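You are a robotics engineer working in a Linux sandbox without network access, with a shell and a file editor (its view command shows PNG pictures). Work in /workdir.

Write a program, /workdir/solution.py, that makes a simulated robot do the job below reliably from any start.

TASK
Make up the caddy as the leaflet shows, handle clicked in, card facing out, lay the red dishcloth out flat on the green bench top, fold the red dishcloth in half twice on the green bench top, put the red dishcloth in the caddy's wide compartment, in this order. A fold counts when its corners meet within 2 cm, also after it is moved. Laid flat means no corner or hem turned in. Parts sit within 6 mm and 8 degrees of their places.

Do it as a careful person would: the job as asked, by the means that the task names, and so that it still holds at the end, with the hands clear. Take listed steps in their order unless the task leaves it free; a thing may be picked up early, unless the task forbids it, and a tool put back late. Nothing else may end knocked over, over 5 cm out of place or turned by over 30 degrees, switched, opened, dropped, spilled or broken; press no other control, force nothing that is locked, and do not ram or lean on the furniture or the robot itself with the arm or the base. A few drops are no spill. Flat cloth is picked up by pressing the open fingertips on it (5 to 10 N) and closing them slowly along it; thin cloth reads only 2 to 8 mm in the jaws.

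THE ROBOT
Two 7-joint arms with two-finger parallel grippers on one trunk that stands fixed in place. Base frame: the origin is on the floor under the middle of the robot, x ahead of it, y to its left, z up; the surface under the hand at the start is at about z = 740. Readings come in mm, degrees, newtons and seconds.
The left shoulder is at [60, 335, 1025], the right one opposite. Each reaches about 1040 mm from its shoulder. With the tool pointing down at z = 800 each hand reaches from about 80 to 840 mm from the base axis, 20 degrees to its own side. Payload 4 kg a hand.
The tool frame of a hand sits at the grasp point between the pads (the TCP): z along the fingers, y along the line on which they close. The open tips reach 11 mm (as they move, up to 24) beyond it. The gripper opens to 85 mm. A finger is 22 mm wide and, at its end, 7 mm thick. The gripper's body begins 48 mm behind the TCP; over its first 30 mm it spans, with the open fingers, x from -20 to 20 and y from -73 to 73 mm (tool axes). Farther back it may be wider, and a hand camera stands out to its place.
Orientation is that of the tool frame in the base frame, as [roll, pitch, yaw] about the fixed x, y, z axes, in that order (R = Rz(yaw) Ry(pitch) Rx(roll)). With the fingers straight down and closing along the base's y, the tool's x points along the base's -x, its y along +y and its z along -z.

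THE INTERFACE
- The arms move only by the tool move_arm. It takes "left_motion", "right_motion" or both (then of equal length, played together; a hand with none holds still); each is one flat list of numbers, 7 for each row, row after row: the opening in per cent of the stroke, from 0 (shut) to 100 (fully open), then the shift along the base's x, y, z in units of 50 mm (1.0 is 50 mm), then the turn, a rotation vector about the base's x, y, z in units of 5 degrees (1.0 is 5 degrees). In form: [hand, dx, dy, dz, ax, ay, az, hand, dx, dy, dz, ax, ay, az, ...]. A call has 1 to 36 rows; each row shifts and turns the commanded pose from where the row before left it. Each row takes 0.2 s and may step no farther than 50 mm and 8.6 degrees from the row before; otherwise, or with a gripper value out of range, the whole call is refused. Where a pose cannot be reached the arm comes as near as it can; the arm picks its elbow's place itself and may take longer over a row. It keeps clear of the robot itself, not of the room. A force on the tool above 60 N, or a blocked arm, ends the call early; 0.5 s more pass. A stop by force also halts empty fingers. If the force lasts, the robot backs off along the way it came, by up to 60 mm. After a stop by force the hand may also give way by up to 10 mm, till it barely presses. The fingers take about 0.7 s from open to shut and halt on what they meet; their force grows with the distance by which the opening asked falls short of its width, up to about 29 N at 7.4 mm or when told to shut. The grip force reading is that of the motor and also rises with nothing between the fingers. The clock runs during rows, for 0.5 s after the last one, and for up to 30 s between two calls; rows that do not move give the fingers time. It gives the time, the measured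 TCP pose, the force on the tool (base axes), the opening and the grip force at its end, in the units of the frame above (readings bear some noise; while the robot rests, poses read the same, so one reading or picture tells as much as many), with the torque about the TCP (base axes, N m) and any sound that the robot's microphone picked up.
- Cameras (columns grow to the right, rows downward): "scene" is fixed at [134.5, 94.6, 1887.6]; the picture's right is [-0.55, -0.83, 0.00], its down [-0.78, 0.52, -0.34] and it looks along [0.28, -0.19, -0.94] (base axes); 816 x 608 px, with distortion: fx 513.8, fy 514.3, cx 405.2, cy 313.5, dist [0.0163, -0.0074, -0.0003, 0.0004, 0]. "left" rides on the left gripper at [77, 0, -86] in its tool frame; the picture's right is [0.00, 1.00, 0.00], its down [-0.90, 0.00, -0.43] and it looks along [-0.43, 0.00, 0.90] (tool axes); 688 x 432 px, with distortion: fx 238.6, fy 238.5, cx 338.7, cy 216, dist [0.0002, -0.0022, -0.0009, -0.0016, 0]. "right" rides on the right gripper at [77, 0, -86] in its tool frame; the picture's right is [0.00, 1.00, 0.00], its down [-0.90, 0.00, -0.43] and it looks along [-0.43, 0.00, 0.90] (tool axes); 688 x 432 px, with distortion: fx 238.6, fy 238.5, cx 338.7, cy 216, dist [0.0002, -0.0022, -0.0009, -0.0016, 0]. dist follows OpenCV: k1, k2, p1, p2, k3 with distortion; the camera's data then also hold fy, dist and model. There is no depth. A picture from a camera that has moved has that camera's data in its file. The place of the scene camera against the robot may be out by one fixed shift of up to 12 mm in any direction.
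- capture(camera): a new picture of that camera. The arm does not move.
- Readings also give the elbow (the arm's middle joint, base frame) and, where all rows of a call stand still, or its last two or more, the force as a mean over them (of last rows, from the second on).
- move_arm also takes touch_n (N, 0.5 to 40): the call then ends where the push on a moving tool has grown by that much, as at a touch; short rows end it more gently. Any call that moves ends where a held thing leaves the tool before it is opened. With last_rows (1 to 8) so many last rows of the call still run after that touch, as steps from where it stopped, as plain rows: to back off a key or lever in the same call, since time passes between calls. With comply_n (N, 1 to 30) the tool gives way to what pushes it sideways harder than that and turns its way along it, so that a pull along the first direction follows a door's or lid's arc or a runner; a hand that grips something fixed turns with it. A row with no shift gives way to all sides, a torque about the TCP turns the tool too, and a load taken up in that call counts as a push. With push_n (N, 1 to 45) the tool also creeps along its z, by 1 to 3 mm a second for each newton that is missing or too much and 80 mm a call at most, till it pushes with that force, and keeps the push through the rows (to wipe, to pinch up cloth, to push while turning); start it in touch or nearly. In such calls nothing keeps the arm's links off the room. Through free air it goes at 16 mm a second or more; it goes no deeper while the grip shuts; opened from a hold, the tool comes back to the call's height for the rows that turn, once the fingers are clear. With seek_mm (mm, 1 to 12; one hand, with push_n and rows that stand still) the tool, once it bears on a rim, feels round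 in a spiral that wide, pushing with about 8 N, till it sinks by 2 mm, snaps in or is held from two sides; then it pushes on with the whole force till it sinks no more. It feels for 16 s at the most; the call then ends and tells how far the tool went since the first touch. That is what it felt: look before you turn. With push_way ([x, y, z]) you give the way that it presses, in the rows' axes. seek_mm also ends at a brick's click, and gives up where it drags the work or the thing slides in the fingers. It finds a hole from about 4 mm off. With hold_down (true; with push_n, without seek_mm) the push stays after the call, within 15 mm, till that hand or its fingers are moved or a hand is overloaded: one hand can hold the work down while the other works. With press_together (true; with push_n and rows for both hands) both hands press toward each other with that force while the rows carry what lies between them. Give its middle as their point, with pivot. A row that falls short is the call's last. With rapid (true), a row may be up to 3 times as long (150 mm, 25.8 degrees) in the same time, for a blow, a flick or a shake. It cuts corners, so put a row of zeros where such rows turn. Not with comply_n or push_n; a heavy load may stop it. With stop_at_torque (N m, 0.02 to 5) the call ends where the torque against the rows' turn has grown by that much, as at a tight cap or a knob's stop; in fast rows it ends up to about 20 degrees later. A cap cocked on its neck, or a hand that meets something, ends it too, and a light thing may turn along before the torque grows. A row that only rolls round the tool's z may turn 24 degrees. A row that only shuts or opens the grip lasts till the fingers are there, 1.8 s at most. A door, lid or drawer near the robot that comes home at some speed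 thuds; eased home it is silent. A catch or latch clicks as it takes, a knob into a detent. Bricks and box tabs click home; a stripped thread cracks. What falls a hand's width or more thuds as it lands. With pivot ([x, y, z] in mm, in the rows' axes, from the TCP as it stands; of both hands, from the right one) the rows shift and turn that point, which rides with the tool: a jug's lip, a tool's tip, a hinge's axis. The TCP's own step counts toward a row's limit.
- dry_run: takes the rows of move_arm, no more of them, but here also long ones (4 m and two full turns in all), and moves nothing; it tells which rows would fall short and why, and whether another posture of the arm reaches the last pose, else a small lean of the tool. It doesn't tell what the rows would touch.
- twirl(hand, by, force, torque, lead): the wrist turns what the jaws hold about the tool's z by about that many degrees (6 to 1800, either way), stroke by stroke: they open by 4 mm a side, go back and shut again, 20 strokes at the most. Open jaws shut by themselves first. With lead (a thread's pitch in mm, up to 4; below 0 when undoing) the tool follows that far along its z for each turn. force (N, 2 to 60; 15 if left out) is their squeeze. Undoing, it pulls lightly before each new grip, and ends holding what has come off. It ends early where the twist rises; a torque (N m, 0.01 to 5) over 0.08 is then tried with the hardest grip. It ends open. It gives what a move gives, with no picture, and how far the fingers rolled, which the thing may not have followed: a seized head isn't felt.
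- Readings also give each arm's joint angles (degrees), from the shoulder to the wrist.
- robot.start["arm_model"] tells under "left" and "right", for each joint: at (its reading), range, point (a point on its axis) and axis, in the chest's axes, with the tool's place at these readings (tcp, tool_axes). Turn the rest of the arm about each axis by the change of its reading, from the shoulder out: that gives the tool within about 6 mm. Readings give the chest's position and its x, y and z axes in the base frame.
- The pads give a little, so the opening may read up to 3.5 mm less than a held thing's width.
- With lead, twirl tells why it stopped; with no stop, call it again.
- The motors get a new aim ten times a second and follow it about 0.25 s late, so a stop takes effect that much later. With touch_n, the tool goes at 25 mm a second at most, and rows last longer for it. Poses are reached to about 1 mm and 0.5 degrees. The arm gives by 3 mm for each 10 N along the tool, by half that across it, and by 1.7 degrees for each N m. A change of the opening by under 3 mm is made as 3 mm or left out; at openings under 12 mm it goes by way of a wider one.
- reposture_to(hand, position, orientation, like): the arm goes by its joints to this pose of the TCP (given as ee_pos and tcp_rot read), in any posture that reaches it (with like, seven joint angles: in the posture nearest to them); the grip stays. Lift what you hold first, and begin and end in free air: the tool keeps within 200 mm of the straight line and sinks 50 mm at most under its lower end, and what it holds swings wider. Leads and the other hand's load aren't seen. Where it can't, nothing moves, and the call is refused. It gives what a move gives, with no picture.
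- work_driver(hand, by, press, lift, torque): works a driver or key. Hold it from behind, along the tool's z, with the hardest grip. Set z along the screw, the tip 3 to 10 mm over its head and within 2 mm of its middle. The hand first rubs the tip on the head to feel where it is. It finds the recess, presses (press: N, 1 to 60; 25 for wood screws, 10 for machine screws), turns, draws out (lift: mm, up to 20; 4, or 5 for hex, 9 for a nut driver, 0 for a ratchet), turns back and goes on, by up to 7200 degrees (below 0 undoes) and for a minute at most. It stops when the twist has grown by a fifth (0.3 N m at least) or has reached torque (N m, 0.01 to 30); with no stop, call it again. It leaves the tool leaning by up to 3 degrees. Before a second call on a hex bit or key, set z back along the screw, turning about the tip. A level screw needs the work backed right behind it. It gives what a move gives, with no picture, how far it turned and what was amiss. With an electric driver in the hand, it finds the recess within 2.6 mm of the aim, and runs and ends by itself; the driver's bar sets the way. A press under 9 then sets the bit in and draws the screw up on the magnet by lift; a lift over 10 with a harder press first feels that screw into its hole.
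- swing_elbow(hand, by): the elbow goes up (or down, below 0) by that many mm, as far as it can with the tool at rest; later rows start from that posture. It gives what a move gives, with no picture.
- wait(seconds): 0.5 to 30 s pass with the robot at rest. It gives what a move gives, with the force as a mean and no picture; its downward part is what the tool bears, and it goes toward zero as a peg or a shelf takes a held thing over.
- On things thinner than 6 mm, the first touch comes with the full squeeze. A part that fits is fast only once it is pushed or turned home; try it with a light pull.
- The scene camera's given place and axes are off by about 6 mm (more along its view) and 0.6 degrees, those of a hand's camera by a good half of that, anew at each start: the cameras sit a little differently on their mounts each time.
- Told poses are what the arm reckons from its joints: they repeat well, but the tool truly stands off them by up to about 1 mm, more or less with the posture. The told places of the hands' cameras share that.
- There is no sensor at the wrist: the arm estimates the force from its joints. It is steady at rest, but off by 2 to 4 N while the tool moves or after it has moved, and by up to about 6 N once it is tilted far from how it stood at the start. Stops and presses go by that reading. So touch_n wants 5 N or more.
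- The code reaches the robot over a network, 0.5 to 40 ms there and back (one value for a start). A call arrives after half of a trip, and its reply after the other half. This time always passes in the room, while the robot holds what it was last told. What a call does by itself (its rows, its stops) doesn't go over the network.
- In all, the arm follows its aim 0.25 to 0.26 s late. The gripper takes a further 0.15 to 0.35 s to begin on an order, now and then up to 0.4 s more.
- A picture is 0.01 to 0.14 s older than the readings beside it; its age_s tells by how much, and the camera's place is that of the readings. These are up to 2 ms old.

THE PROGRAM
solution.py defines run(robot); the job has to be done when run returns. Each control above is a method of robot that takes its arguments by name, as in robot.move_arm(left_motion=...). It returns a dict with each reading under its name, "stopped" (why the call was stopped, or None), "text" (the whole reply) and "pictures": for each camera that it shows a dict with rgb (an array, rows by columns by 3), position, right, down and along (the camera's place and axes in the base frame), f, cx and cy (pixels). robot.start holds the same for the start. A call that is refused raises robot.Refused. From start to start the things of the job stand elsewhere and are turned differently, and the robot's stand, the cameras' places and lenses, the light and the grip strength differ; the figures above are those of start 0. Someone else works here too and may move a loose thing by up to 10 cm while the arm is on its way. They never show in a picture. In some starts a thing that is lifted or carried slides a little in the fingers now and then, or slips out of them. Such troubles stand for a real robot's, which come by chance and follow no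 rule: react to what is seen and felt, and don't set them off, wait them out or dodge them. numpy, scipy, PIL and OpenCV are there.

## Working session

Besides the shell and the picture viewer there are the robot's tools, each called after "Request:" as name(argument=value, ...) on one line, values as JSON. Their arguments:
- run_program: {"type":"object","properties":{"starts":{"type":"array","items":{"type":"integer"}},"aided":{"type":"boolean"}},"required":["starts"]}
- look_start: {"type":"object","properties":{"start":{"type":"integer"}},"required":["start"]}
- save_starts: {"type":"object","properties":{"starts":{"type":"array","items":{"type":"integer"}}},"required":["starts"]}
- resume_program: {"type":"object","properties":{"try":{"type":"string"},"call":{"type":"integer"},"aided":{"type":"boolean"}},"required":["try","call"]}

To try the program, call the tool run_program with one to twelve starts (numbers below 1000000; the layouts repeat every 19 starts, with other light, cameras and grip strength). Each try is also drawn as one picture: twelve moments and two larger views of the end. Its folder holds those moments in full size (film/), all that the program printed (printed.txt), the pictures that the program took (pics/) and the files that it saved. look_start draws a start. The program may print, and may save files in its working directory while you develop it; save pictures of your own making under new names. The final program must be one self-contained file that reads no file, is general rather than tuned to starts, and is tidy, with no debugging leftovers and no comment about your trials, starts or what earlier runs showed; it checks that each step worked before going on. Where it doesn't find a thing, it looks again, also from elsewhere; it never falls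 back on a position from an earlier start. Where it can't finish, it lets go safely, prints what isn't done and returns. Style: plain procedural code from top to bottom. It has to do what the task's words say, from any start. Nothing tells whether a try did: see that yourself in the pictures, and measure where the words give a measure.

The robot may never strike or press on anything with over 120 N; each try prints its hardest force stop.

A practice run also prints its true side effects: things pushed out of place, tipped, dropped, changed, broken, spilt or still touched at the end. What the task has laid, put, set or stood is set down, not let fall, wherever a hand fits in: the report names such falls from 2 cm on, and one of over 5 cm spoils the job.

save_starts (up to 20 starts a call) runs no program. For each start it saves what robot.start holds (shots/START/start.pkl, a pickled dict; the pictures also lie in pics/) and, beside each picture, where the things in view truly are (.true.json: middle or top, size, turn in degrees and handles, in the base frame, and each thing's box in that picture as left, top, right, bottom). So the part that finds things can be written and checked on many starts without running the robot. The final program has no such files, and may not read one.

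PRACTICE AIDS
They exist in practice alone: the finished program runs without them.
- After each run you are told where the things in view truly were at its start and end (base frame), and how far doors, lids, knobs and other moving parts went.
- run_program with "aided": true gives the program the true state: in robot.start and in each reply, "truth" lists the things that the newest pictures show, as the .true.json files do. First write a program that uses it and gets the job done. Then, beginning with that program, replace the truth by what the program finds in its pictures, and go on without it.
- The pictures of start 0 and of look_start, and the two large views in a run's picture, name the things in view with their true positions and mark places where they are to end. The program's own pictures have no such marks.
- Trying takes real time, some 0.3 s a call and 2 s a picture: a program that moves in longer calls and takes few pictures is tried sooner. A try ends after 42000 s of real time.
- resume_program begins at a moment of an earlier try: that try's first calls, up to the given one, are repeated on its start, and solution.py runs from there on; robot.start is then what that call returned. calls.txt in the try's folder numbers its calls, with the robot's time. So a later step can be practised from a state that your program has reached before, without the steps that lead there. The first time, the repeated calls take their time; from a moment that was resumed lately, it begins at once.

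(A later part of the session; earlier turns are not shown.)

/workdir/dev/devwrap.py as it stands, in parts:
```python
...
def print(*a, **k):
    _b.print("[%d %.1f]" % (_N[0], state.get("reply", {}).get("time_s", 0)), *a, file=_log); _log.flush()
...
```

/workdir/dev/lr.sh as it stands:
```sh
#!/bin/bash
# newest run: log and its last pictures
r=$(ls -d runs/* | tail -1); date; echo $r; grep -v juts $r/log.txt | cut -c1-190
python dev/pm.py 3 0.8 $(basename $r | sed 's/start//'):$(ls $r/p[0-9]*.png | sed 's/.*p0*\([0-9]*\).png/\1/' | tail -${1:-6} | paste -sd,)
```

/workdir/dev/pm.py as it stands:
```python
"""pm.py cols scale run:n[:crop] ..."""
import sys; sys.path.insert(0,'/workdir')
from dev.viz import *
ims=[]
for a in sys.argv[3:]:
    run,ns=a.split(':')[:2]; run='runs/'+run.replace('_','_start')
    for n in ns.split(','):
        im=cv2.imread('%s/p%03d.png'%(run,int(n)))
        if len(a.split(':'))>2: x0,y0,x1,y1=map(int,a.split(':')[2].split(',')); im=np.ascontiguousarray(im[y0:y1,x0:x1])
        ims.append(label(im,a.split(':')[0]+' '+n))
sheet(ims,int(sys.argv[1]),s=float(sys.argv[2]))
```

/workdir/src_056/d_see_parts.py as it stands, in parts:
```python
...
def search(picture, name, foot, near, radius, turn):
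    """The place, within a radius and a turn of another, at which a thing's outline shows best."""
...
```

```bash
cd /workdir; bash dev/lr.sh 6
```

```text
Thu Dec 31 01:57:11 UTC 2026
runs/064_start58
[2 460.9]    see: area 0.53 whole ['0:4/f2', '0:145/f2', '2:142/f5', '2:2/f6'] open 0.52
[2 460.9]       cloth 336,137,7 336,-158,3 337,-164,1 335,131,3 d [295, 6, 295, 7, 301, 289] open 0.52
[3 460.9] {'left': array([438.9, -15.2, 764. , 178.1, -19.7,   0.7]), 'right': array([348.1, -12.2, 764. , 178.1,  18.7,  -0.6])} {'left': 270, 'right': 270}
[8 471.7] pinch [('left', array([436. , -16.8, 767.3, 178. ,  -7.5,   0.4]), 5.1)]
[8 471.7]       cloth 364,123,7 363,-149,3 365,-156,1 361,118,3 d [272, 7, 274, 7, 279, 267] open 0.43
[9 472.6]    lifted [5.1]
[10 473.6]       cloth 360,109,7 362,-134,3 364,-141,1 357,104,3 d [243, 7, 245, 7, 250, 238] open 0.37
[17 484.1]       cloth 351,100,7 349,-118,3 351,-125,1 349,95,3 d [218, 7, 220, 6, 225, 213] open 0.34
[17 484.1] widths 5.1 4.4
[20 489.3] hangs [(array([194.2,  69.9, 896.2, 270.2,  -2.2, -16.6]), 4.8), (array([194.3, -20.4, 895.6, 270. ,   0.2,  17.1]), 4.4)]
[20 489.3]       cloth 185,-25,15 210,-27,16 209,-20,2 193,-21,6 d [25, 15, 16, 12, 27, 20] open 0.09
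[21 492.8] laid [(array([440.4,  69.8, 772.1, 270.3, -44.8, -17.4]), 4.4), (array([440.5, -19.3, 772.4, 269.9, -45.1,  16.9]), 4.4)]
[21 492.8]       cloth 308,-33,11 308,-27,1 299,-29,2 301,-32,9 d [11, 9, 7, 7, 13, 11] open 0.24
[23 496.4]       cloth 309,-32,11 309,-27,1 300,-29,2 303,-31,9 d [11, 9, 7, 6, 13, 10] open 0.27
[26 504.2]    see: area 0.28 whole ['1:141/f6', '1:197/f5', '0:146/f7'] open 0.27
[26 504.2] FOLDED [159.4 156.2] 1.12 jut 10.5
[26 504.2]       cloth 309,-32,11 309,-27,1 300,-29,2 303,-31,9 d [11, 9, 7, 6, 13, 10] open 0.27
```

View /workdir/pics/a.png

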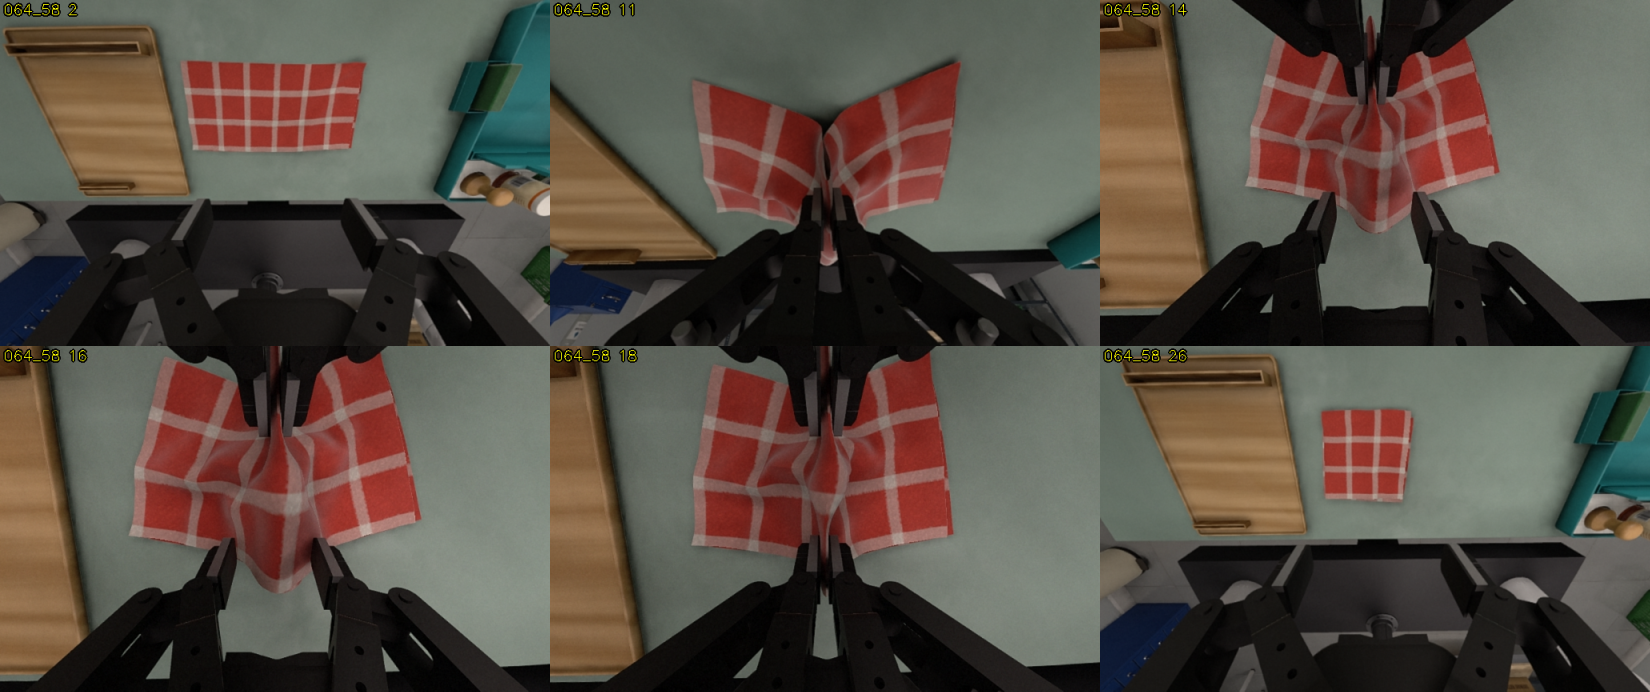

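```bash
cd /workdir; cat dev/f6.py; for r in 042 044 056; do python dev/f6.py $r; done
```

```text
import re,glob,sys
for run in sys.argv[1:]:
  for d in sorted(glob.glob('runs/%s_*'%run)):
    L=open(d+'/log.txt').read().split('\n')
    for i,l in enumerate(L):
        if 'hangs' in l and re.search(r' 92[3-6]\.\d?',l):
            j=max(k for k in range(i) if 'pinch' in L[k]); b=max(k for k in range(j) if 'FOLDED' in L[k])
            a=[k for k in range(i,len(L)) if 'FOLDED' in L[k]]
            f=lambda k:re.search(r'cloth (.*) open',L[k+1]).group(1)
            print(d[5:], 'w',re.findall(r'\]\), ([\d.]+)\)',L[j]),'|',f(b),'->',f(a[0]) if a else None, L[a[0]].split('FOLDED')[1] if a else '')
042_start31 w ['8.8', '8.5'] | 314,-52,1 309,-54,2 302,-52,3 307,-51,6 d [5, 7, 5, 8, 12, 5] -> 259,-326,5 260,-330,6 260,-335,7 270,-336,9 d [4, 5, 10, 15, 9, 12]  [145.5 154.9] 1.0161236623067778
042_start33 w ['6.4', '11.6'] | 308,-57,11 311,-48,1 297,-44,1 310,-56,3 d [13, 14, 17, 8, 19, 8] -> 274,-339,17 278,-343,5 262,-342,5 276,-341,12 d [13, 16, 15, 5, 17, 7]  [155.9 155.2] 1.0783828775267539
042_start34 w ['4.0', '10.8'] | 310,-55,6 312,-50,1 297,-47,1 311,-53,4 d [7, 15, 15, 3, 16, 4] -> 265,-341,12 268,-344,5 251,-345,5 267,-341,10 d [8, 17, 17, 2, 16, 5]  [156.2 154. ] 1.0878953626634957
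042_start35 w ['9.6', '7.5'] | 314,-53,5 310,-50,5 309,-56,7 314,-49,3 d [5, 6, 9, 4, 6, 4] -> 270,-344,9 270,-338,10 269,-343,12 269,-338,7 d [6, 5, 7, 6, 3, 3]  [148.2 158.7] 1.0456599286563615
042_start37 w ['5.6', '8.4'] | 313,-57,1 312,-49,2 305,-58,4 313,-54,6 d [8, 11, 9, 5, 8, 6] -> 260,-338,5 261,-333,7 259,-334,9 272,-331,11 d [5, 3, 13, 15, 5, 11]  [148.9 157.1] 1.050796670630202
042_start38 w ['7.6', '12.8'] | 312,-56,8 316,-51,1 312,-59,2 307,-49,4 d [9, 9, 11, 9, 6, 9] -> 274,-339,11 268,-329,5 269,-338,6 273,-333,8 d [13, 9, 6, 6, 7, 7]  [157.6 159.1] 1.1210463733650415
042_start39 w ['4.1', '10.3'] | 317,-59,1 309,-52,2 290,-39,1 307,-48,3 d [10, 23, 19, 15, 33, 4] -> 243,-308,9 271,-329,5 251,-319,8 275,-330,6 d [35, 22, 26, 38, 13, 4]  [159. 158.] 1.0804756242568372
042_start40 w ['7.6', '10.5'] | 325,-50,1 321,-49,3 312,-48,7 326,-51,10 d [4, 9, 14, 9, 14, 8] -> 313,-317,5 312,-317,9 309,-320,12 324,-324,15 d [4, 5, 15, 16, 8, 15]  [149.3 161.6] 1.0328180737217598
042_start41 w ['7.0', '5.1'] | 314,-59,10 330,-67,1 317,-66,1 314,-56,3 d [20, 13, 10, 7, 11, 19] -> 275,-343,19 274,-338,5 264,-339,5 265,-333,7 d [14, 10, 6, 18, 18, 10]  [150.  156.7] 1.0590725326991677
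042_start42 w ['6.5', '10.9'] | 315,-58,1 314,-53,2 310,-54,4 311,-51,6 d [5, 4, 3, 9, 7, 5] -> 271,-328,5 274,-327,7 273,-331,8 273,-329,10 d [3, 4, 2, 5, 4, 3]  [147.8 157.3] 1.0334839476813318
044_start55 w ['7.2', '7.2'] | 312,-59,14 310,-55,1 310,-57,4 310,-57,8 d [13, 3, 4, 6, 10, 7] -> 270,-342,13 263,-336,5 262,-337,9 263,-338,14 d [12, 4, 5, 8, 10, 9]  [150.8 158.2] 1.08 jut 11.4
044_start56 w ['9.2', '6.4'] | 306,-51,5 308,-44,17 307,-47,20 319,-52,2 d [14, 4, 22, 13, 15, 20] -> 285,-349,10 283,-337,21 280,-337,23 268,-334,12 d [16, 3, 16, 22, 18, 17]  [150.5 161.2] 1.07 jut 12.2
044_start58 w ['12.7', '14.4'] | 312,-52,9 308,-52,5 312,-54,5 314,-52,1 d [5, 4, 4, 8, 4, 7] -> 277,-334,14 269,-331,9 269,-330,7 258,-312,7 d [9, 2, 21, 29, 11, 22]  [154. 161.] 1.07 jut 12.6
044_start59 w ['8.0', '7.2'] | 319,-55,2 324,-53,10 329,-60,1 328,-57,2 d [9, 12, 3, 9, 11, 9] -> 317,-342,8 327,-342,13 323,-340,5 322,-339,6 d [11, 9, 1, 6, 7, 9]  [151.8 155.5] 1.08 jut 11.4
044_start61 w ['4.3', '7.6'] | 314,-57,1 312,-55,2 309,-57,3 311,-52,5 d [3, 3, 5, 7, 5, 4] -> 259,-338,5 259,-338,7 261,-343,7 263,-340,9 d [2, 5, 4, 6, 5, 4]  [148. 157.] 1.05 jut 7.8
044_start63 w ['5.0', '11.5'] | 291,-19,10 291,-25,1 285,-22,4 286,-9,7 d [10, 7, 13, 11, 9, 17] -> 269,-326,14 263,-347,14 256,-332,10 256,-324,12 d [21, 17, 8, 13, 14, 24]  [155.7 172.9] 1.12 jut 27.1
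044_start63 w ['4.7', '10.1'] | 323,-46,3 324,-43,1 314,-48,7 299,-11,1 d [3, 12, 40, 42, 10, 40] -> 271,-341,10 269,-337,5 267,-333,13 241,-287,5 d [6, 9, 53, 61, 9, 57]  [152.3 172.2] 1.07 jut 14.1
044_start64 w ['8.1', '12.0'] | 312,-58,17 315,-57,1 310,-58,6 310,-54,11 d [16, 7, 6, 7, 11, 11] -> 270,-338,25 258,-330,5 260,-336,11 269,-334,18 d [24, 8, 11, 8, 17, 17]  [148.3 156.8] 1.06 jut 7.5
044_start66 w ['4.8', '7.7'] | 309,-53,4 311,-49,2 315,-53,1 312,-47,6 d [4, 5, 8, 7, 6, 4] -> 264,-337,8 263,-333,6 264,-334,5 267,-333,10 d [4, 1, 5, 5, 4, 5]  [143.6 158.1] 1.02 jut 6.6
056_start70 w ['6.8', '7.9'] | 305,-51,6 311,-45,1 301,-40,3 304,-45,5 d [9, 11, 6, 6, 12, 8] -> 275,-339,11 277,-338,5 278,-337,7 277,-338,9 d [6, 2, 2, 3, 5, 4]  [150.5 156.1] 1.06 jut 5.2
056_start72 w ['5.2', '9.1'] | 301,-49,5 308,-44,1 304,-45,2 299,-47,4 d [9, 4, 5, 3, 5, 9] -> 277,-336,10 266,-328,5 264,-331,6 262,-329,8 d [14, 3, 3, 16, 14, 5]  [153.  155.1] 1.05 jut 12.2
056_start73 w ['8.0', '4.8'] | 301,-47,4 306,-50,15 313,-50,2 303,-42,1 d [12, 14, 12, 6, 12, 16] -> 264,-329,9 281,-333,16 254,-319,5 265,-324,6 d [18, 32, 12, 5, 14, 20]  [147.2 164.1] 1.05 jut 20.8
056_start74 w ['8.7', '8.7'] | 307,-53,5 311,-45,1 309,-46,2 305,-49,4 d [9, 2, 5, 4, 7, 7] -> 264,-338,9 252,-326,5 253,-327,6 252,-328,8 d [17, 1, 2, 15, 15, 3]  [151.5 161.7] 1.09 jut 12.6
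056_start78 w ['8.5', '9.7'] | 314,-49,3 314,-46,1 323,-48,1 322,-51,4 d [3, 9, 4, 8, 9, 9] -> 313,-335,8 313,-331,7 314,-331,5 328,-338,10 d [4, 2, 16, 15, 5, 16]  [151.2 161.5] 1.10 jut 14.8
```

```bash
cd /workdir; cat src/d_see_parts.py; cat src/e_assembly.py
```

```text
# ---------------------------------------------------------------- seeing rigid things

def on(place, xy):
    """A point or points of a thing's own frame on the bench; a place is x, y and yaw."""
    xy = np.asarray(xy, float)
    return place[:2] + xy[..., :1] * heading(place[2]) + xy[..., 1:2] * heading(place[2] + 90)


def edge(start, end, outward, drop, spacing=7.0):
    """Samples of a straight edge: point, tangent, outward way, and the height of the side below it."""
    start, end = np.array(start, float), np.array(end, float)
    count = max(2, int(np.linalg.norm(end - start) / spacing))
    return [[*point, *unit(end - start), *outward, drop] for point in np.linspace(start, end, count)]


def box(half_x, half_y, z, drop, corner=3.0):
    ends = [edge((s * half_x, corner - half_y, z), (s * half_x, half_y - corner, z), (s, 0, 0), drop, min(7, half_y / 3))
            for s in (-1, 1)]
    sides = [edge((corner - half_x, s * half_y, z), (half_x - corner, s * half_y, z), (0, s, 0), drop) for s in (-1, 1)]
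    return sum(ends + sides, [])


def ring(x, y, z, radius, drop, outward=1):
    ways = [heading(angle) for angle in range(0, 360, 15)]
    return [[x + radius * w[0], y + radius * w[1], z, *left_of(w), 0, *(outward * w), 0, drop] for w in ways]


def outline_of(name):
    """A thing's edges over its foot, the colour that sets it off, and the contrast to be expected."""
    if name == "caddy":
        edges = [e for e in box(154.3, 104.5, 40, 40, 14) if not (abs(e[0] - 50) < 42 and e[7] > 0)]
        edges += edge((18, 135.2, 36), (82, 135.2, 36), (0, 1, 0), 36, 4)
        for s in (-1, 1):
            edges += edge((50 + s * 36, 114, 36), (50 + s * 36, 131, 36), (s, 0, 0), 36, 4)
        return np.array([e for e in edges if e[0] > -48 or "insert" not in state]), "teal", 0.25
    if name == "insert":
        edges = box(40, 98, 30, 30) + sum((ring(HOLE_X, y, 30, r, 2, -1) for y, r in HOLES.values()), [])
        return np.array(edges), "white", 0.4
    if name == "handle":
        edges = edge((-3, -52, 130), (-3, 52, 130), (0, 0, 1), 0)
        for s in (-1, 1):
            edges += edge((0, s * 91.5, 40), (0, s * 91.5, 80), (0, s, 0), 0, 4)
            edges += edge((-3, s * 60.3, 94), (-3, s * 60.3, 122), (0, s, 0), 0, 4)
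            edges += edge((-3, s * 66, 85), (-3, s * 86, 85), (0, 0, 1), 0)
        return np.array(edges), "teal", 0.3
    if name == "card":
        ends = [edge((x, 0, 38), (x, 0, 50), (np.sign(x), 0, 0), 0, 3) for x in (-45, 45)]
        return np.array(sum(ends, []) + edge((-42, 0, 55), (42, 0, 55), (0, 0, 1), 0)), "pale", 0.2
    edges, colour, contrast = {"brush": (ring(0, 0, 45, 21.5, 3), "wood", 0.1),
                               "tub": (ring(0, 0, 99, 23.5, 20), "white", 0.4),
                               "bottle": (ring(0, 0, 128, 12.3, 10), "white", 0.5),
                               "pad": (box(31, 10, 49, 20), "green", 0.25),
                               "fallen pad": (box(31, 25, 20, 20), "green", 0.25)}[name]
    return np.array(edges), colour, contrast


def colour_map(picture, colour):
    """How much each pixel has of a colour, measured against the brightness round it."""
    rgb = cv2.GaussianBlur(picture["rgb"].astype(np.float32), (0, 0), 0.7)
    return rgb @ np.float32(COLOURS[colour]) / (cv2.GaussianBlur(rgb.mean(2), (0, 0), 8) + 10)


def frame_of(place, foot):
    """The axes and the foot point of a thing; the place of a propped thing goes on with its rise, pitch and roll."""
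    x, y, yaw, rise, pitch, roll = np.pad(place, (0, 6 - len(place)))
    return turn_matrix([0, 0, yaw]) @ turn_matrix([roll, -pitch, 0]), np.array([x, y, foot + rise])


def placed(edges, place, foot):
    """The points, tangents and outward ways of edges in the base frame."""
    axes, origin = frame_of(place, foot)
    return edges[:, :3] @ axes.T + origin, edges[:, 3:6] @ axes.T, edges[:, 6:9] @ axes.T


def apart(place, other_place):
    return np.linalg.norm(place[:2] - other_place[:2])


def search(picture, name, foot, near, radius, turn):
    """The place, within a radius and a turn of another, at which a thing's outline shows best."""
    edges, colour, contrast = outline_of(name)
    image = colour_map(picture, colour)[:picture["free rows"] + 10]
    size = np.linalg.norm(edges[:, :2], axis=1).max()
    step = 4.0 if size > 150 else 1.5
    margin, count = int(size / step) + 4, 2 * int(radius / step) + 1
    half = (margin + count // 2) * step
    plans, best = {}, (-1.0, near[:3])

    def window(point):
        z = round(point[2])
        if z not in plans:
            plans[z] = plan_view(picture, image, near, half, z, step, np.nan)
        j, i = margin + np.round(point[:2] / step).astype(int)
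        return plans[z][i:i + count, j:j + count]

    for yaw in near[2] + np.linspace(-turn, turn, 2 * int(np.radians(turn) * size / step / 2) + 1):
        points, _, outward = placed(edges[::1 + len(edges) // 80], [0, 0, yaw], foot)
        steps = [window(p - 1.6 * step * w) - window(p + 1.6 * step * w) for p, w in zip(points, outward)]
        score = np.nan_to_num(np.clip(np.array(steps) / contrast, -1, 1)).mean(0)
        i, j = np.unravel_index(score.argmax(), score.shape)
        if score[i, j] > best[0]:
            best = score[i, j], np.array([*(near[:2] + step * (np.array([j, i]) - count // 2)), yaw])
    return best[1]


def find_edges(picture, image, edges, place, foot, reach, contrast):
    """For the edges that the camera sees free: which they are, their normals, and the pixels where they lie."""
    points, tangent, outward = placed(edges, place, foot)
    pixels = project(picture, points)
    normal = (project(picture, points + tangent) - pixels)[:, ::-1] * [1, -1]
    normal *= np.sign(np.sum(normal * (project(picture, points + outward) - pixels), 1))[:, None]
    normal /= np.linalg.norm(normal, axis=1)[:, None] + 1e-9
    to_camera = picture["position"] - points
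    free = edges[:, 9] * np.sum(to_camera * outward, 1) < 0.6 * to_camera[:, 2]
    free &= (np.abs(pixels[:, 0] - picture["cx"]) < 330) & (pixels[:, 1] > 5) & (pixels[:, 1] < picture["free rows"])
    ticks = np.arange(-reach - 1, reach + 1.1, 0.25)
    lines = (pixels[:, None] + ticks[:, None] * normal[:, None]).astype(np.float32)
    profile = cv2.remap(image, lines[..., 0], lines[..., 1], cv2.INTER_CUBIC)
    fall, ticks = profile[:, :-8] - profile[:, 8:], ticks[4:-4]
    peak = fall.argmax(1)
    weights = np.clip(fall - 0.7 * fall.max(1)[:, None], 1e-9, None) * (np.abs(ticks - ticks[peak, None]) < 2)
    seen = free & (fall.max(1) > 0.3 * contrast) & (peak > 0) & (peak < len(ticks) - 1)
    offset = weights @ ticks / weights.sum(1)
    return seen, normal[seen], (pixels + offset[:, None] * normal)[seen], free


def fit(pictures, name, foot, place, calibrate=False):
    """Fits a thing's outline to pictures: its place, the share of agreeing edges on its worst axis, and the camera's mount."""
    edges, colour, contrast = outline_of(name)
    images = [colour_map(picture, colour) for picture in pictures]
    count = len(place)
    leeway = np.array([200, 200, 50, 10, 15, 8][:count] + [1.0] + ([3, 3, 3, 0.2, 0.2, 0.2] if calibrate else []))
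    change = np.zeros(len(leeway))

    def views(change):
        return [remounted(picture, change[-6:]) if calibrate else picture for picture in pictures]

    def misses(change):
        points = placed(edges, place + change[:count], foot)[0]
        return np.concatenate([np.sum((project(view, points[seen]) - pixels) * normal, 1) + change[count]
                               for view, (seen, normal, pixels, _) in zip(views(change), found)])

    for reach in (9, 6, 3, 2) if len(leeway) > 4 else (5, 3, 2):
        found = [find_edges(view, image, edges, place + change[:count], foot, reach, contrast)
                 for view, image in zip(views(change), images)]
        change = least_squares(lambda c: np.append(misses(c), c / leeway), change, loss="soft_l1", f_scale=0.3).x
    facing = np.abs(edges[:, 6:9])
    agreeing = (np.abs(misses(change)) < 1) @ np.concatenate([facing[f[0]] for f in found])
    due = np.maximum(sum(f[3] @ facing for f in found), facing.sum(0) / 4)
    return place + change[:count], min(agreeing[due > 0] / due[due > 0]), change[count + 1:]


def spot(picture, name, foot, near, radius, turn):
    """A thing's place in a picture, or None where it does not show well; of two likely places, the nearer counts."""
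    turn = 0 if name in HOLES else turn
    fits = [fit([picture], name, foot, search(picture, name, foot, near, *leeway), not picture["calibrated"])
            for leeway in ((15, min(turn, 6)), (radius, turn))]
    place, share, _ = max(fits, key=lambda found: found[1] - apart(found[0], near) / 1000)
    if name == "insert" and picture["calibrated"]:
        fits = [fit([picture], name, foot, np.append(place, [abs(pitch) * 0.7, pitch, 0])) for pitch in (0, 15, -15)]
        propped, agreement, _ = max(fits, key=lambda found: found[1])
        print("propped", propped, "%.2f %.2f" % (agreement, share))  #D
        if agreement > share:
            place, share = propped if np.linalg.norm(propped[4:]) > 5 else place, agreement
    print("spot", name, place, "%.2f" % share, ERR(name, place))  #D
    if name in HOLES:
        place[2] = near[2]
    return place if share > 0.55 else None


def caddy_unmoved():
    """Whether those edges of the caddy that the left hand has in view are where they were."""
    edges, colour, contrast = outline_of("caddy")
    picture = take("left")
    seen, _, _, free = find_edges(picture, colour_map(picture, colour), edges, state["caddy"], BENCH_Z, 3, contrast)
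    print("unmoved", seen.sum(), free.sum())  #D
    return seen.sum() > 0.4 * free.sum() + 2


def locate(hand, name, foot, near):
    """Finds a thing from above, with a held part kept high; where it does not show, from higher up and other sides."""
    aim, turn, z = VIEWS[name]
    z = max(z, here(hand)[2]) if hand in state["holds"] else z
    height = foot + outline_of(name)[0][:, 2].mean()
    views = [(0, 0, 100, 15), (0, 90, 170, 60), (-45, 60, 170, 90), (45, 60, 170, 90)]
    for _ in range(6):
        swing, rise, radius, leeway = views[0]
        picture = look(hand, [*on(near, aim), height], z + rise, near[2] + turn + swing)
        place = spot(picture, name, foot, near, radius, leeway)
        if place is None:
            views = views[1:] + views[:1]
        elif rise or apart(place, near) > 25:
            near, views = place, sorted(views, key=lambda view: view[1])
        else:
            return place
    raise Trouble(f"the {name} is not to be seen")


def calibrate(hand, caddy):
    """Finds how a hand's camera sits on its mount, and the caddy's place, from five views of its rim."""
    views = [((0, 100), 960, 180), ((0, -60), 1000, 180), ((0, -10), 930, 90), ((0, 60), 960, 10), ((50, 90), 910, 110)]
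    for _ in range(3):
        pictures = [look(hand, [*(caddy[:2] + shift), BENCH_Z + 40], z, 180 + SIDE_OF[hand] * (yaw - 180))
                    for shift, z, yaw in views]
        place, share, mount = fit(pictures, "caddy", BENCH_Z, caddy, calibrate=True)
        print("calibrate", hand, place, "%.2f" % share, mount, ERR("caddy", place))  #D
        if share > 0.7:
            state["mount"][hand] = mount
            return place
        caddy = locate(hand, "caddy", BENCH_Z, caddy)
    raise Trouble("the caddy is not to be seen")


def bench_corner(picture):
    """The bench top's front right corner, a finger's breadth inside of where its green begins."""
    def first_rise(slope):
        return np.flatnonzero(slope > 0.4 * slope.max())[0] + 15

    red, green, blue = np.moveaxis(picture["rgb"].astype(np.float32) + 20, 2, 0)
    middle, half = np.array([400, -400]), 400
    plan = plan_view(picture, np.log(green * green / (red * blue)), middle, half, BENCH_Z)
    along_y, along_x = np.gradient(cv2.GaussianBlur(np.clip(plan, 0, 0.25), (0, 0), 4))
    front = 170 + first_rise(np.median(along_x[400:750, 170:450], 0))
    return middle - half + [front, 100 + first_rise(np.median(along_y[100:500, front + 20:front + 250], 1))]


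# ---------------------------------------------------------------- moving the caddy

def survey(hand, name, foot, near, turn):
    """Finds a large thing from high above its side of the bench; gives its place and the picture."""
    for shift in ((0, 0), (50, 0), (-40, 80), (0, -100)):
        picture = look(hand, [*(near[:2] + shift), BENCH_Z], 1080, 180)
        place = spot(picture, name, foot, near, 220, turn)
        if place is not None:
            return place, picture
    raise Trouble(f"the {name} is not to be seen")


def slide_caddy(path, hold):
    """Slides the caddy over the bench top with the right hand, from the first place of a path to its last."""
    point, z, wide = hold
    steps = [p for a, b in zip(path, path[1:]) for p in np.linspace(a, b, 2 + int(abs(b[2] - a[2]) / 10))]
    turn = min(range(-810, 811, 180),
               key=lambda t: max(abs(p[2] + t - easy_yaw("right", on(p, point))) for p in steps))
    poses = [pose(on(p, point), z + 2, p[2] + turn) for p in steps]
    set_opening("right", min(85, wide + 25))
    go_to("right", shifted(poses[0], dz=42), 950)
    move("right", shifted(poses[0], dz=-2), touch_n=10)
    grip("right", 0)
    print("caddy grip", width("right"), here("right") - poses[0])  #D
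    if abs(width("right") - wide) < 4:
        with suppress(Setback):
            move("right", *poses, speed=120, turn=30)
        move("right", shifted(here("right"), dz=-2))
    grip("right", min(85, wide + 25))
    move("right", shifted(here("right"), dz=50))
    travel("right", at_height(here("right"), 950))


def bring_caddy(goal, hold, turn_at=None):
    """Brings the caddy to a place, turning it clear of the cloth and with its pocket away from the robot."""
    for _ in range(4):
        caddy = state["caddy"] = locate("right", "caddy", BENCH_Z, state["caddy"])
        caddy[2] = wrap(caddy[2] + 90) - 90
        if apart(goal, caddy) < 15 and abs(goal[2] - caddy[2]) < 4:
            return
        turning = turn_at is not None and abs(goal[2] - caddy[2]) > 10
        detour = [np.append(turn_at, caddy[2]), np.append(turn_at, goal[2])] if turning else []
        slide_caddy([caddy, *detour, goal], hold)
        state["caddy"] = goal
    raise Trouble("the caddy could not be moved")


def heap_edge(picture):
    """How far to the right the cloth reaches."""
    cloth = see_cloth(picture, [state["front"] + 230, 30])
    if cloth is None:
        raise Trouble("the dishcloth is not to be seen")
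    print("heap", cloth["outline"].min(0), cloth["outline"].max(0))  #D
    state["cloth"] = cloth["middle"]
    return cloth["outline"][:, 1].min()


def set_caddy_beside_cloth(edge, yaw, hold):
    """Stands the caddy at a yaw just clear of the cloth, where the left arm reaches it; gives the cloth's edge."""
    front = state["front"]
    for _ in range(3):
        turn_at = [front + 155, min(state["caddy"][1] - 40, edge - 215)]
        bring_caddy(np.array([front + 150, edge - 180, yaw]), hold, turn_at)
        edge = heap_edge(look("right", [front + 220, edge - 130, BENCH_Z], 1080, 180))
        if edge - state["caddy"][1] > 160:
            rest("right")
            return edge
    raise Trouble("the dishcloth does not come clear of the caddy")


# ---------------------------------------------------------------- making up the caddy

def hold_pose(name, place, foot, lean):
    """The left hand's pose when it holds a part that stands at a place."""
    part = PARTS[name]
    axes, origin = frame_of(place, foot)
    tips = origin + axes @ part["tips"]
    yaw = nearest_yaw("left", tips, place[2] + part["turn"], 360, easy_yaw("left", tips))
    p = pose(tips, tips[2], yaw, -lean * heading(yaw) - np.degrees(axes[:2, 2]))
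    p[:3] -= TIP * tool_axes(p)[:, 2]
    return p


def look_at_seat(name):
    """Finds anew what takes a part: the insert for the round things, the caddy for the rest."""
    base = "insert" if name in HOLES else "caddy"
    state[base] = locate("left", base, CADDY_Z if name in HOLES else BENCH_Z, state[base])


def home_of(name):
    """A part's place in the caddy and the height of its foot."""
    base, home = state["insert" if name in HOLES else "caddy"], PARTS[name]["home"]
    return np.append(on(base, home), base[2]), CADDY_Z + home[2]


def lean_for(name, place):
    """The lean of the grip that suits the arm both where the part stands and over its place in the caddy."""
    def strain(lean):
        near = stretch_of("left", hold_pose(name, place, TRAY_Z, lean))
        far = stretch_of("left", shifted(hold_pose(name, *home_of(name), lean), dz=60))
        return abs(lean - PARTS[name]["lean"]) + 5 * max(0, 252 - near) + max(0, far - 688)
    return min(range(-30, 36), key=strain)


def carry_height(name):
    return CLEAR_Z + PARTS[name]["tips"][2] + TIP


def let_go_of(name):
    grip("left", PARTS[name]["width"] + 14)
    move("left", shifted(here("left"), dz=35), speed=80)
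    travel("left", at_height(here("left"), 940))


def pick_up(name, p):
    """Grips a part and lifts it clear; tells whether it is in the jaws."""
    wide = PARTS[name]["width"]
    set_opening("left", min(85, wide + 22))
    go_to("left", shifted(p, dz=35))
    move("left", p, touch_n=8)
    grip("left", 0)
    print("grip", name, width("left"), here("left") - p)  #D
    if abs(width("left") - wide) > 4 or width("left") < 0.3 or here("left")[2] > p[2] + 6:
        grip("left", min(85, wide + 22))
        travel("left", at_height(here("left"), 940))
        return False
    state["holds"]["left"] = wide / 3
    move("left", shifted(p, dz=35), speed=60)
    travel("left", at_height(p, carry_height(name)))
    return True


def carry_to_seat(name, lean):
    """Carries a held part over its seat, keeping well in from the bench's edge; gives the pose in which it sits."""
    start, end = here("left"), at_height(hold_pose(name, *home_of(name), lean), carry_height(name))
    stations = [start + share * (end - start) for share in (0.2, 0.8)]
    travel("left", *[shifted(p, max(0, state["front"] + 130 - p[0]) * AHEAD) for p in stations], end)
    if not caddy_unmoved():
        state["caddy"] = locate("left", "caddy", BENCH_Z, state["caddy"])
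        if name in HOLES:
            look_at_seat(name)
    return hold_pose(name, *home_of(name), lean)


def lower_into_seat(name, p):
    """Lowers a held part into its seat, feeling round for it where it meets the rim; tells whether it went in."""
    depth = PARTS[name]["depth"]
    go_to("left", shifted(p, dz=depth + 25), carry_height(name))
    if name in HOLES:
        shifts = [d * heading(p[3] + angle) for d, angle in ((0, 0), (2, 0), (2, 180), (2, 90), (2, 270), (4, 0), (4, 180))]
    else:
        way = heading(p[3] + (0 if name in ("insert", "pad") else 90))
        shifts = [d * way for d in ((0, 2) if name == "insert" else (0, 1.5, -1.5, 3, -3))]
    for shift in shifts:
        aim = shifted(p, shift)
        move("left", shifted(aim, dz=depth + 12), speed=60)
        move("left", shifted(aim, dz=-3), speed=15, touch_n=6)
        print("seat", name, here("left") - p, force("left"), TRUE(name))  #D
        if here("left")[2] < p[2] + depth - 12:
            return True
        move("left", at_height(here("left"), p[2] + depth + 12), speed=60)
    return False


def click_in():
    """Pushes the handle down, harder each time, until its catches are heard to take."""
    for _ in range(4):
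        if not state["clicked"]:
            move("left", shifted(here("left"), dz=-10), speed=10, touch_n=12)
            print("push", here("left"), force("left"), state["clicked"])  #D
    return state["clicked"]


def set_back(name, p):
    go_to("left", shifted(p, dz=45), carry_height(name))
    move("left", shifted(p, dz=-2), speed=20, touch_n=6)
    let_go_of(name)


def fell_into_seat(name, lean):
    """Whether a part that has left the fingers was already so deep in its seat that it can only have gone home."""
    offset = here("left") - hold_pose(name, *home_of(name), lean)
    return name != "handle" and np.linalg.norm(offset[:2]) < 6 and offset[2] < PARTS[name]["depth"] - 10


def stand_pad_up(near):
    """Takes the pad, fallen on its side near a place, back to the tray and stands it up there; gives where it stands."""
    stand = np.append(on(state["tray"], (-50, 0)), 0)
    for _ in range(5):
        lying = spot(look("left", [*near[:2], BENCH_Z], 1080, 180), "fallen pad", BENCH_Z + 3, near, 280, 90)
        if lying is None:
            break
        lying[2] = wrap(lying[2], 180)
        on_tray = apart(lying, stand) < 30 and abs(lying[2]) < 20
        lying = locate("left", "fallen pad", TRAY_Z if on_tray else BENCH_Z, lying)
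        if on_tray:
            way = heading(lying[2] + 90)
            source = pose(lying[:2] - 23 * way, TRAY_Z + 26, lying[2] + 270, 45 * way)
            goal = pose(stand[:2] + 15 * LEFTWARD, TRAY_Z + 48, 270, -45 * LEFTWARD)
        else:
            source = within_reach("left", pose(lying, BENCH_Z + 27, nearest_yaw("left", lying, lying[2] + 90)))
            goal = pose(stand, TRAY_Z + 27, nearest_yaw("left", stand, 90))
        state["taken"] = "pad", goal
        with suppress(Slipped):
            if pick_up("pad", source):
                set_back("pad", goal)
                if on_tray:
                    break
        near = np.append(here("left")[:2], 0)
    return stand


def find_part(name, near):
    """Finds a part where it stands; the pad is stood up first if it does not."""
    try:
        return locate("left", name, TRAY_Z, near)
    except Trouble:
        if name != "pad":
            raise
    return locate("left", name, TRAY_Z, stand_pad_up(near))


def install(name):
    """Takes a part from the tray to its place; one that slips or will not go in is found and gripped anew."""
    print("=====", name)  #D
    x, y, turn = PARTS[name]["tray"]
    place = np.append(on(state["tray"], (x, y)), state["tray"][2] + turn)
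    for _ in range(6):
        look_at_seat(name)
        place = find_part(name, place)
        lean = lean_for(name, place)
        source = hold_pose(name, place, TRAY_Z, lean)
        state.update(clicked=False, taken=(name, source))
        try:
            if not pick_up(name, source):
                continue
            if not lower_into_seat(name, carry_to_seat(name, lean)) or (name == "handle" and not click_in()):
                set_back(name, source)
                continue
        except Slipped:
            print("SLIPPED", here("left"), TRUE(name))  #D
            if not fell_into_seat(name, lean):
                place = place[:3] + (here("left") - source)[[0, 1, 3]]
                grip("left", PARTS[name]["width"] + 14)
                continue
        let_go_of(name)
        print("home", name, "lean", lean, TRUE(name))  #D
        if name != "insert":
            return
        home, foot = home_of(name)
        place = state["insert"] = locate("left", name, foot, home)
        if apart(place, home) < 6 and len(place) == 3:
            return
    raise Trouble(f"the {name} does not go into its place")


def survey_bench():
    """Finds the tray, the caddy, the bench's edges and the cloth; gives how far to the right the cloth reaches."""
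    for hand in HANDS:
        ready_arm(hand)
    state["tray"], _ = survey("left", "insert", TRAY_Z, np.array([470.0, 380.0, 0.0]), 40)
    caddy, picture = survey("right", "caddy", BENCH_Z, np.array([480.0, -230.0, 0.0]), 180)
    state["caddy"] = calibrate("right", caddy)
    picture = remounted(picture, state["mount"]["right"])
    state["front"], state["right end"] = bench_corner(picture)
    print("bench", state["front"], state["right end"])  #D
    return heap_edge(picture)


def park_caddy():
    """Stands the caddy at the right end of the bench and notes the room that is then free for the cloth."""
    rest("left")
    bring_caddy(np.array([state["front"] + 165, max(state["right end"] + 130, -460), 0]), BY_POCKET)
    state["tray edge"] = on(state["tray"], [(95, -110), (-195, -110)])[:, 1].min()
    state["middle"] = np.array([state["front"] + 180, (state["tray edge"] + state["caddy"][1] + 135) / 2])


def make_up_caddy():
    edge = set_caddy_beside_cloth(survey_bench(), -90, BY_CHANNEL)
    state["caddy"] = calibrate("left", state["caddy"])
    for name in PARTS:
        if name == "pad":
            rest("left")
            set_caddy_beside_cloth(edge, 0, BY_POCKET)
        install(name)
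    park_caddy()
```

```bash
cd /workdir; cat > dev/f12.py <<'E'
import re,glob,sys
import numpy as np
def C(l): return np.array([[int(v) for v in c.split(',')] for c in re.search(r'cloth (.*) d \[',l).group(1).split()])
for run in sys.argv[1:]:
  for d in sorted(glob.glob('runs/%s_*'%run)):
    L=open(d+'/log.txt').read().split('\n')
    for i,l in enumerate(L):
        if 'hangs' in l and re.search(r' 92[3-6]\.\d?',l):
            j=max(k for k in range(i) if 'pinch' in L[k]); b=max(k for k in range(j) if 'FOLDED' in L[k])
            a=[k for k in range(i,len(L)) if 'FOLDED' in L[k]]; la=[k for k in range(i,len(L)) if 'laid' in L[k]]
            if not a: continue
            c0,c1,c2,c3,c4=[C(L[k+1]) for k in (b,j,i,la[0],a[0])]
            o=np.argsort(-(c0[:,2]+c4[:,2]))
            f=lambda c,ax:' '.join('%3d'%v for v in (c[o,ax]-np.median(c[:,ax])))
            print(d[5:].replace('start',''), re.findall(r'\]\), ([\d.]+)\)',L[j]),o,'| before',f(c0,0),'| pinch',f(c1,0),'| hang z',f(c2,2),'(%d)'%(185-np.median(c2[:,2])),'| laid',f(c3,0),'| end',f(c4,0))
E
python dev/f12.py 042 044 056
```

```text
042_31 ['8.8', '8.5'] [3 2 1 0] | before  -1  -6   1   6 | pinch  -1  -6   1   6 | hang z  15   0   0  -3 (127) | laid  10   0   0   0 | end  10   0   0  -1
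042_33 ['6.4', '11.6'] [0 3 1 2] | before  -1   1   2 -12 | pinch   0   0   2 -11 | hang z   2   1  -1 -15 (109) | laid  -1   1   3 -13 | end  -1   1   3 -13
042_34 ['4.0', '10.8'] [0 3 1 2] | before   0   0   1 -13 | pinch  -1   1   2 -14 | hang z   4   1  -1 -15 (112) | laid  -1   1   3 -14 | end  -1   1   2 -15
042_35 ['9.6', '7.5'] [2 1 0 3] | before  -3  -2   2   2 | pinch  -2  -2   2   2 | hang z   0   0   0  -6 (114) | laid   0   0   0   0 | end   0   0   0   0
042_37 ['5.6', '8.4'] [3 2 1 0] | before   0  -7   0   0 | pinch   6  -8  -1   1 | hang z  15   0   0   0 (125) | laid  12   0   0   0 | end  11  -1   0   0
042_38 ['7.6', '12.8'] [0 3 2 1] | before   0  -5   0   4 | pinch  -1  -5   1   5 | hang z   9   1  -1  -4 (123) | laid   4   2  -2  -3 | end   3   2  -2  -3
042_39 ['4.1', '10.3'] [0 2 3 1] | before   9 -18  -1   1 | pinch  10 -19   0   0 | hang z -24  -9  18   9 (133) | laid -17 -10  14  10 | end -18 -10  14  10
042_40 ['7.6', '10.5'] [3 2 1 0] | before   3 -11  -2   2 | pinch   1 -11  -1   2 | hang z  20   0   0  -2 (128) | laid  11  -2   0   0 | end  11  -3   0   0
042_41 ['7.0', '5.1'] [0 3 1 2] | before  -1  -1  14   1 | pinch   4  -8   9  -4 | hang z  18   0   0  -4 (125) | laid  10  -4   4  -4 | end   5  -4   4  -5
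042_42 ['6.5', '10.9'] [3 2 1 0] | before  -1  -2   1   2 | pinch  -1  -3   1   2 | hang z  10   1  -1  -9 (121) | laid   0   0   1  -2 | end   0   0   1  -2
044_55 ['7.2', '7.2'] [0 3 2 1] | before   2   0   0   0 | pinch   5   0   0   0 | hang z  13   3  -3  -6 (124) | laid   8   0  -1   0 | end   7   0  -1   0
044_56 ['9.2', '6.4'] [2 1 0 3] | before   0   0  -1  11 | pinch  -1   0   0  12 | hang z   0   1   0 -16 (110) | laid  -2   2   4 -14 | end  -1   1   3 -13
044_58 ['12.7', '14.4'] [0 1 2 3] | before   0  -4   0   2 | pinch   0  -4   0   3 | hang z  11   2  -2  -9 (129) | laid   8   0   0 -12 | end   8   0   0 -11
044_59 ['8.0', '7.2'] [1 0 3 2] | before  -2  -7   2   3 | pinch  -1 -10   1   4 | hang z  15  -2   0   0 (124) | laid   5  -5   0   0 | end   4  -5   0   0
044_61 ['4.3', '7.6'] [3 2 1 0] | before   0  -2   0   2 | pinch   0  -3   0   3 | hang z   9   3  -3  -9 (124) | laid   3   1  -1  -2 | end   3   1  -1  -1
044_63 ['5.0', '11.5'] [0 3 1 2] | before   2  -2   2  -3 | pinch   2  -2   3  -2 | hang z  15   1  -1  -4 (128) | laid   9  -4   3  -3 | end   9  -3   3  -3
044_63 ['4.7', '10.1'] [2 0 1 3] | before  -4   4   5 -19 | pinch   0   0   1 -25 | hang z   7   0   0 -23 (114) | laid   0   3   0 -27 | end  -1   3   1 -27
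044_64 ['8.1', '12.0'] [0 3 2 1] | before   1  -1  -1   4 | pinch   1  -1  -1   4 | hang z   8   5  -8  -5 (116) | laid   5   4  -4  -6 | end   5   4  -4  -6
044_66 ['4.8', '7.7'] [3 0 1 2] | before   0  -2   0   3 | pinch   0  -3   0   4 | hang z  11   1  -1  -7 (119) | laid   3   0  -1   0 | end   3   0  -1   0
056_70 ['6.8', '7.9'] [0 3 2 1] | before   0   0  -3   6 | pinch   1  -1  -4   8 | hang z   8   2  -2  -5 (123) | laid  -2   1   0   0 | end  -2   0   1   0
056_72 ['5.2', '9.1'] [0 3 2 1] | before  -1  -3   1   5 | pinch   1  -6  -1   2 | hang z  14  -2   2  -2 (124) | laid  12  -3  -1   1 | end  12  -3  -1   1
056_73 ['8.0', '4.8'] [1 0 2 3] | before   1  -3   8  -1 | pinch   6  -8   5  -5 | hang z  23   0 -13   0 (127) | laid  16   0 -10   0 | end  16   0 -10   0
056_74 ['8.7', '8.7'] [0 3 2 1] | before  -1  -3   1   3 | pinch   4  -5  -1   1 | hang z  21   0   0  -4 (127) | laid  14   0   0  -1 | end  11   0   0   0
056_78 ['8.5', '9.7'] [3 0 1 2] | before   4  -4  -4   5 | pinch   5  -5  -4   4 | hang z  15  -1   0   0 (129) | laid  14  -1  -1   1 | end  14   0   0   0
```

```bash
cd /workdir; head -40 runs/056_start68/log.txt | cut -c1-200; cat src/c_camera.py; grep -h "spot caddy" runs/056_*/log.txt runs/044_*/log.txt | awk '{for(i=1;i<=NF;i++) if($i ~ /^[01]\.[0-9][0-9]$/) print $i}' | sort | uniq -c | head -40 | paste -sd' '
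```

```text
[4 17.8] spot insert [439.1 443.1  -4.4] 1.00 [-2.9 -1.9 -0.4]
[6 24.1] spot caddy [ 425.8 -246.5   98.8] 1.00 [-0.8  0.8 -0.2]
[16 40.2] calibrate right [ 424.7 -248.7   98.6] 1.00 [ 1.8  1.7 -7.5 -0.1 -0.1  0.1] [-1.9 -1.4 -0.4]
[16 40.2] bench 221 -487
[16 40.2] heap [365.   8.] [574. 198.]
[18 45.0] spot caddy [ 424.6 -248.6   98.6] 1.00 [-2.  -1.3 -0.4]
[21 55.5] caddy grip 0.0 [ 0.5  0.4 14.6 -0.1  0.  -0.1]
[26 61.0] spot caddy [ 344.5 -197.6  -81.5] 0.45 [-17.1  98.7 179.5]
[28 62.7] spot caddy [ 359.9 -297.3  -81.5] 0.81 [ -1.7  -1.  179.5]
[30 65.1] spot caddy [ 359.5 -297.5  -81.4] 0.80 [ -2.1  -1.2 179.6]
[33 70.9] caddy grip 0.0 [ 0.5 -0.8 -2.8  0.   0.2  0.1]
[38 75.7] spot caddy [ 344.4 -197.6  -81.4] 0.45 [-17.2  98.7 179.6]
[40 77.5] spot caddy [ 359.7 -297.1  -81.5] 0.81 [ -1.9  -0.8 179.5]
[42 79.8] spot caddy [ 359.9 -297.6  -81.4] 0.81 [ -1.7  -1.3 179.6]
[45 85.6] caddy grip 0.0 [-0.3 -0.7 -2.8 -0.1  0.1 -0.1]
[50 90.5] spot caddy [ 344.4 -197.7  -81.5] 0.43 [-17.2  98.6 179.5]
[52 92.2] spot caddy [ 359.8 -297.3  -81.5] 0.81 [ -1.8  -1.  179.5]
[54 94.6] spot caddy [ 360.  -297.4  -81.5] 0.79 [ -1.6  -1.1 179.5]
[57 100.3] caddy grip 0.0 [ 0.8 -0.  -2.3 -0.1  0.2  0.1]
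[64 110.8] Stopped, as the caddy could not be moved. Not done: making up the caddy; laying the dishcloth out flat; folding it twice; putting it in the caddy.
[64 110.8] PARTS {'insert': (array([ 719.6, -195.4, -103. ]), 0, [746.0, 796.0]), 'handle': (array([ 705.5, -259. , -103. ]), 0, [746.0, 876.0]), 'brush': (array([671.8, -81.5, 167. ]), 0, [746.0, 834


# ---------------------------------------------------------------- cameras

def take(camera):
    """A new picture, with the camera's place and axes corrected for how it sits on its mount."""
    picture = dict(state["robot"].capture(camera=camera)["pictures"][camera])
    picture["position"] = np.asarray(picture["position"], float)
    picture["axes"] = np.stack([picture[k] for k in ("right", "down", "along")], 1)
    picture["free rows"] = FINGER_ROW - 35 * (camera in state["holds"])
    picture["calibrated"] = state["mount"][camera].any()
    return remounted(picture, state["mount"][camera])


def remounted(picture, mount):
    """The picture with its camera shifted and turned in its own axes."""
    axes = picture["axes"]
    return {**picture, "position": picture["position"] + axes @ mount[:3], "axes": axes @ turn_matrix(mount[3:])}


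def project(picture, points):
    """Pixels of points in the base frame; what lies behind the camera falls far outside."""
    local = (np.asarray(points, float) - picture["position"]) @ picture["axes"]
    depth = np.maximum(local[..., 2], 1e-3)
    x, y = np.clip(local[..., 0] / depth, -3, 3), np.clip(local[..., 1] / depth, -3, 3)
    k1, k2, p1, p2, k3 = picture["dist"]
    r2 = np.minimum(x * x + y * y, 4.0)
    gain = 1 + r2 * (k1 + r2 * (k2 + r2 * k3))
    u = picture["cx"] + picture["f"] * (x * gain + 2 * p1 * x * y + p2 * (r2 + 2 * x * x))
    v = picture["cy"] + picture["fy"] * (y * gain + p1 * (r2 + 2 * y * y) + 2 * p2 * x * y)
    return np.stack([u, v], -1)


def plan_view(picture, image, middle, half, z, step=1.0, unseen=0.0):
    """An image laid onto a level plane; rows run along y and columns along x."""
    ticks = np.arange(-half, half + step / 2, step)
    x, y = np.meshgrid(middle[0] + ticks, middle[1] + ticks)
    uv = project(picture, np.stack([x, y, np.full_like(x, z)], -1)).astype(np.float32)
    return cv2.remap(image, uv[..., 0], uv[..., 1], cv2.INTER_LINEAR, borderValue=unseen)


def view_pose(hand, target, z, yaw):
    """The pose at a height from which a point shows amid the part of the picture that the fingers leave free."""
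    p = pose(target, z, nearest_yaw(hand, target, yaw, 360))
    for _ in range(6):
        p = within_reach(hand, pose(p, z, p[3]))
        camera, sight = p[:3] + tool_axes(p) @ CAMERA_IN_TOOL, tool_axes(p) @ SIGHT_IN_TOOL
        p[:2] += (target - camera - sight * (target[2] - camera[2]) / sight[2])[:2]
    return p


def look(hand, target, z, yaw):
    go_to(hand, view_pose(hand, np.asarray(target, float), z, yaw))
    return take(hand)
      1 0.43       2 0.45       1 0.74       1 0.76       3 0.78       4 0.79       2 0.80       5 0.81       5 0.83       2 0.84       1 0.85      13 0.86       5 0.88       4 0.89      13 0.90       6 0.91      10 0.93       7 0.94       6 0.96      14 0.97      18 0.98       2 0.99     167 1.00
```

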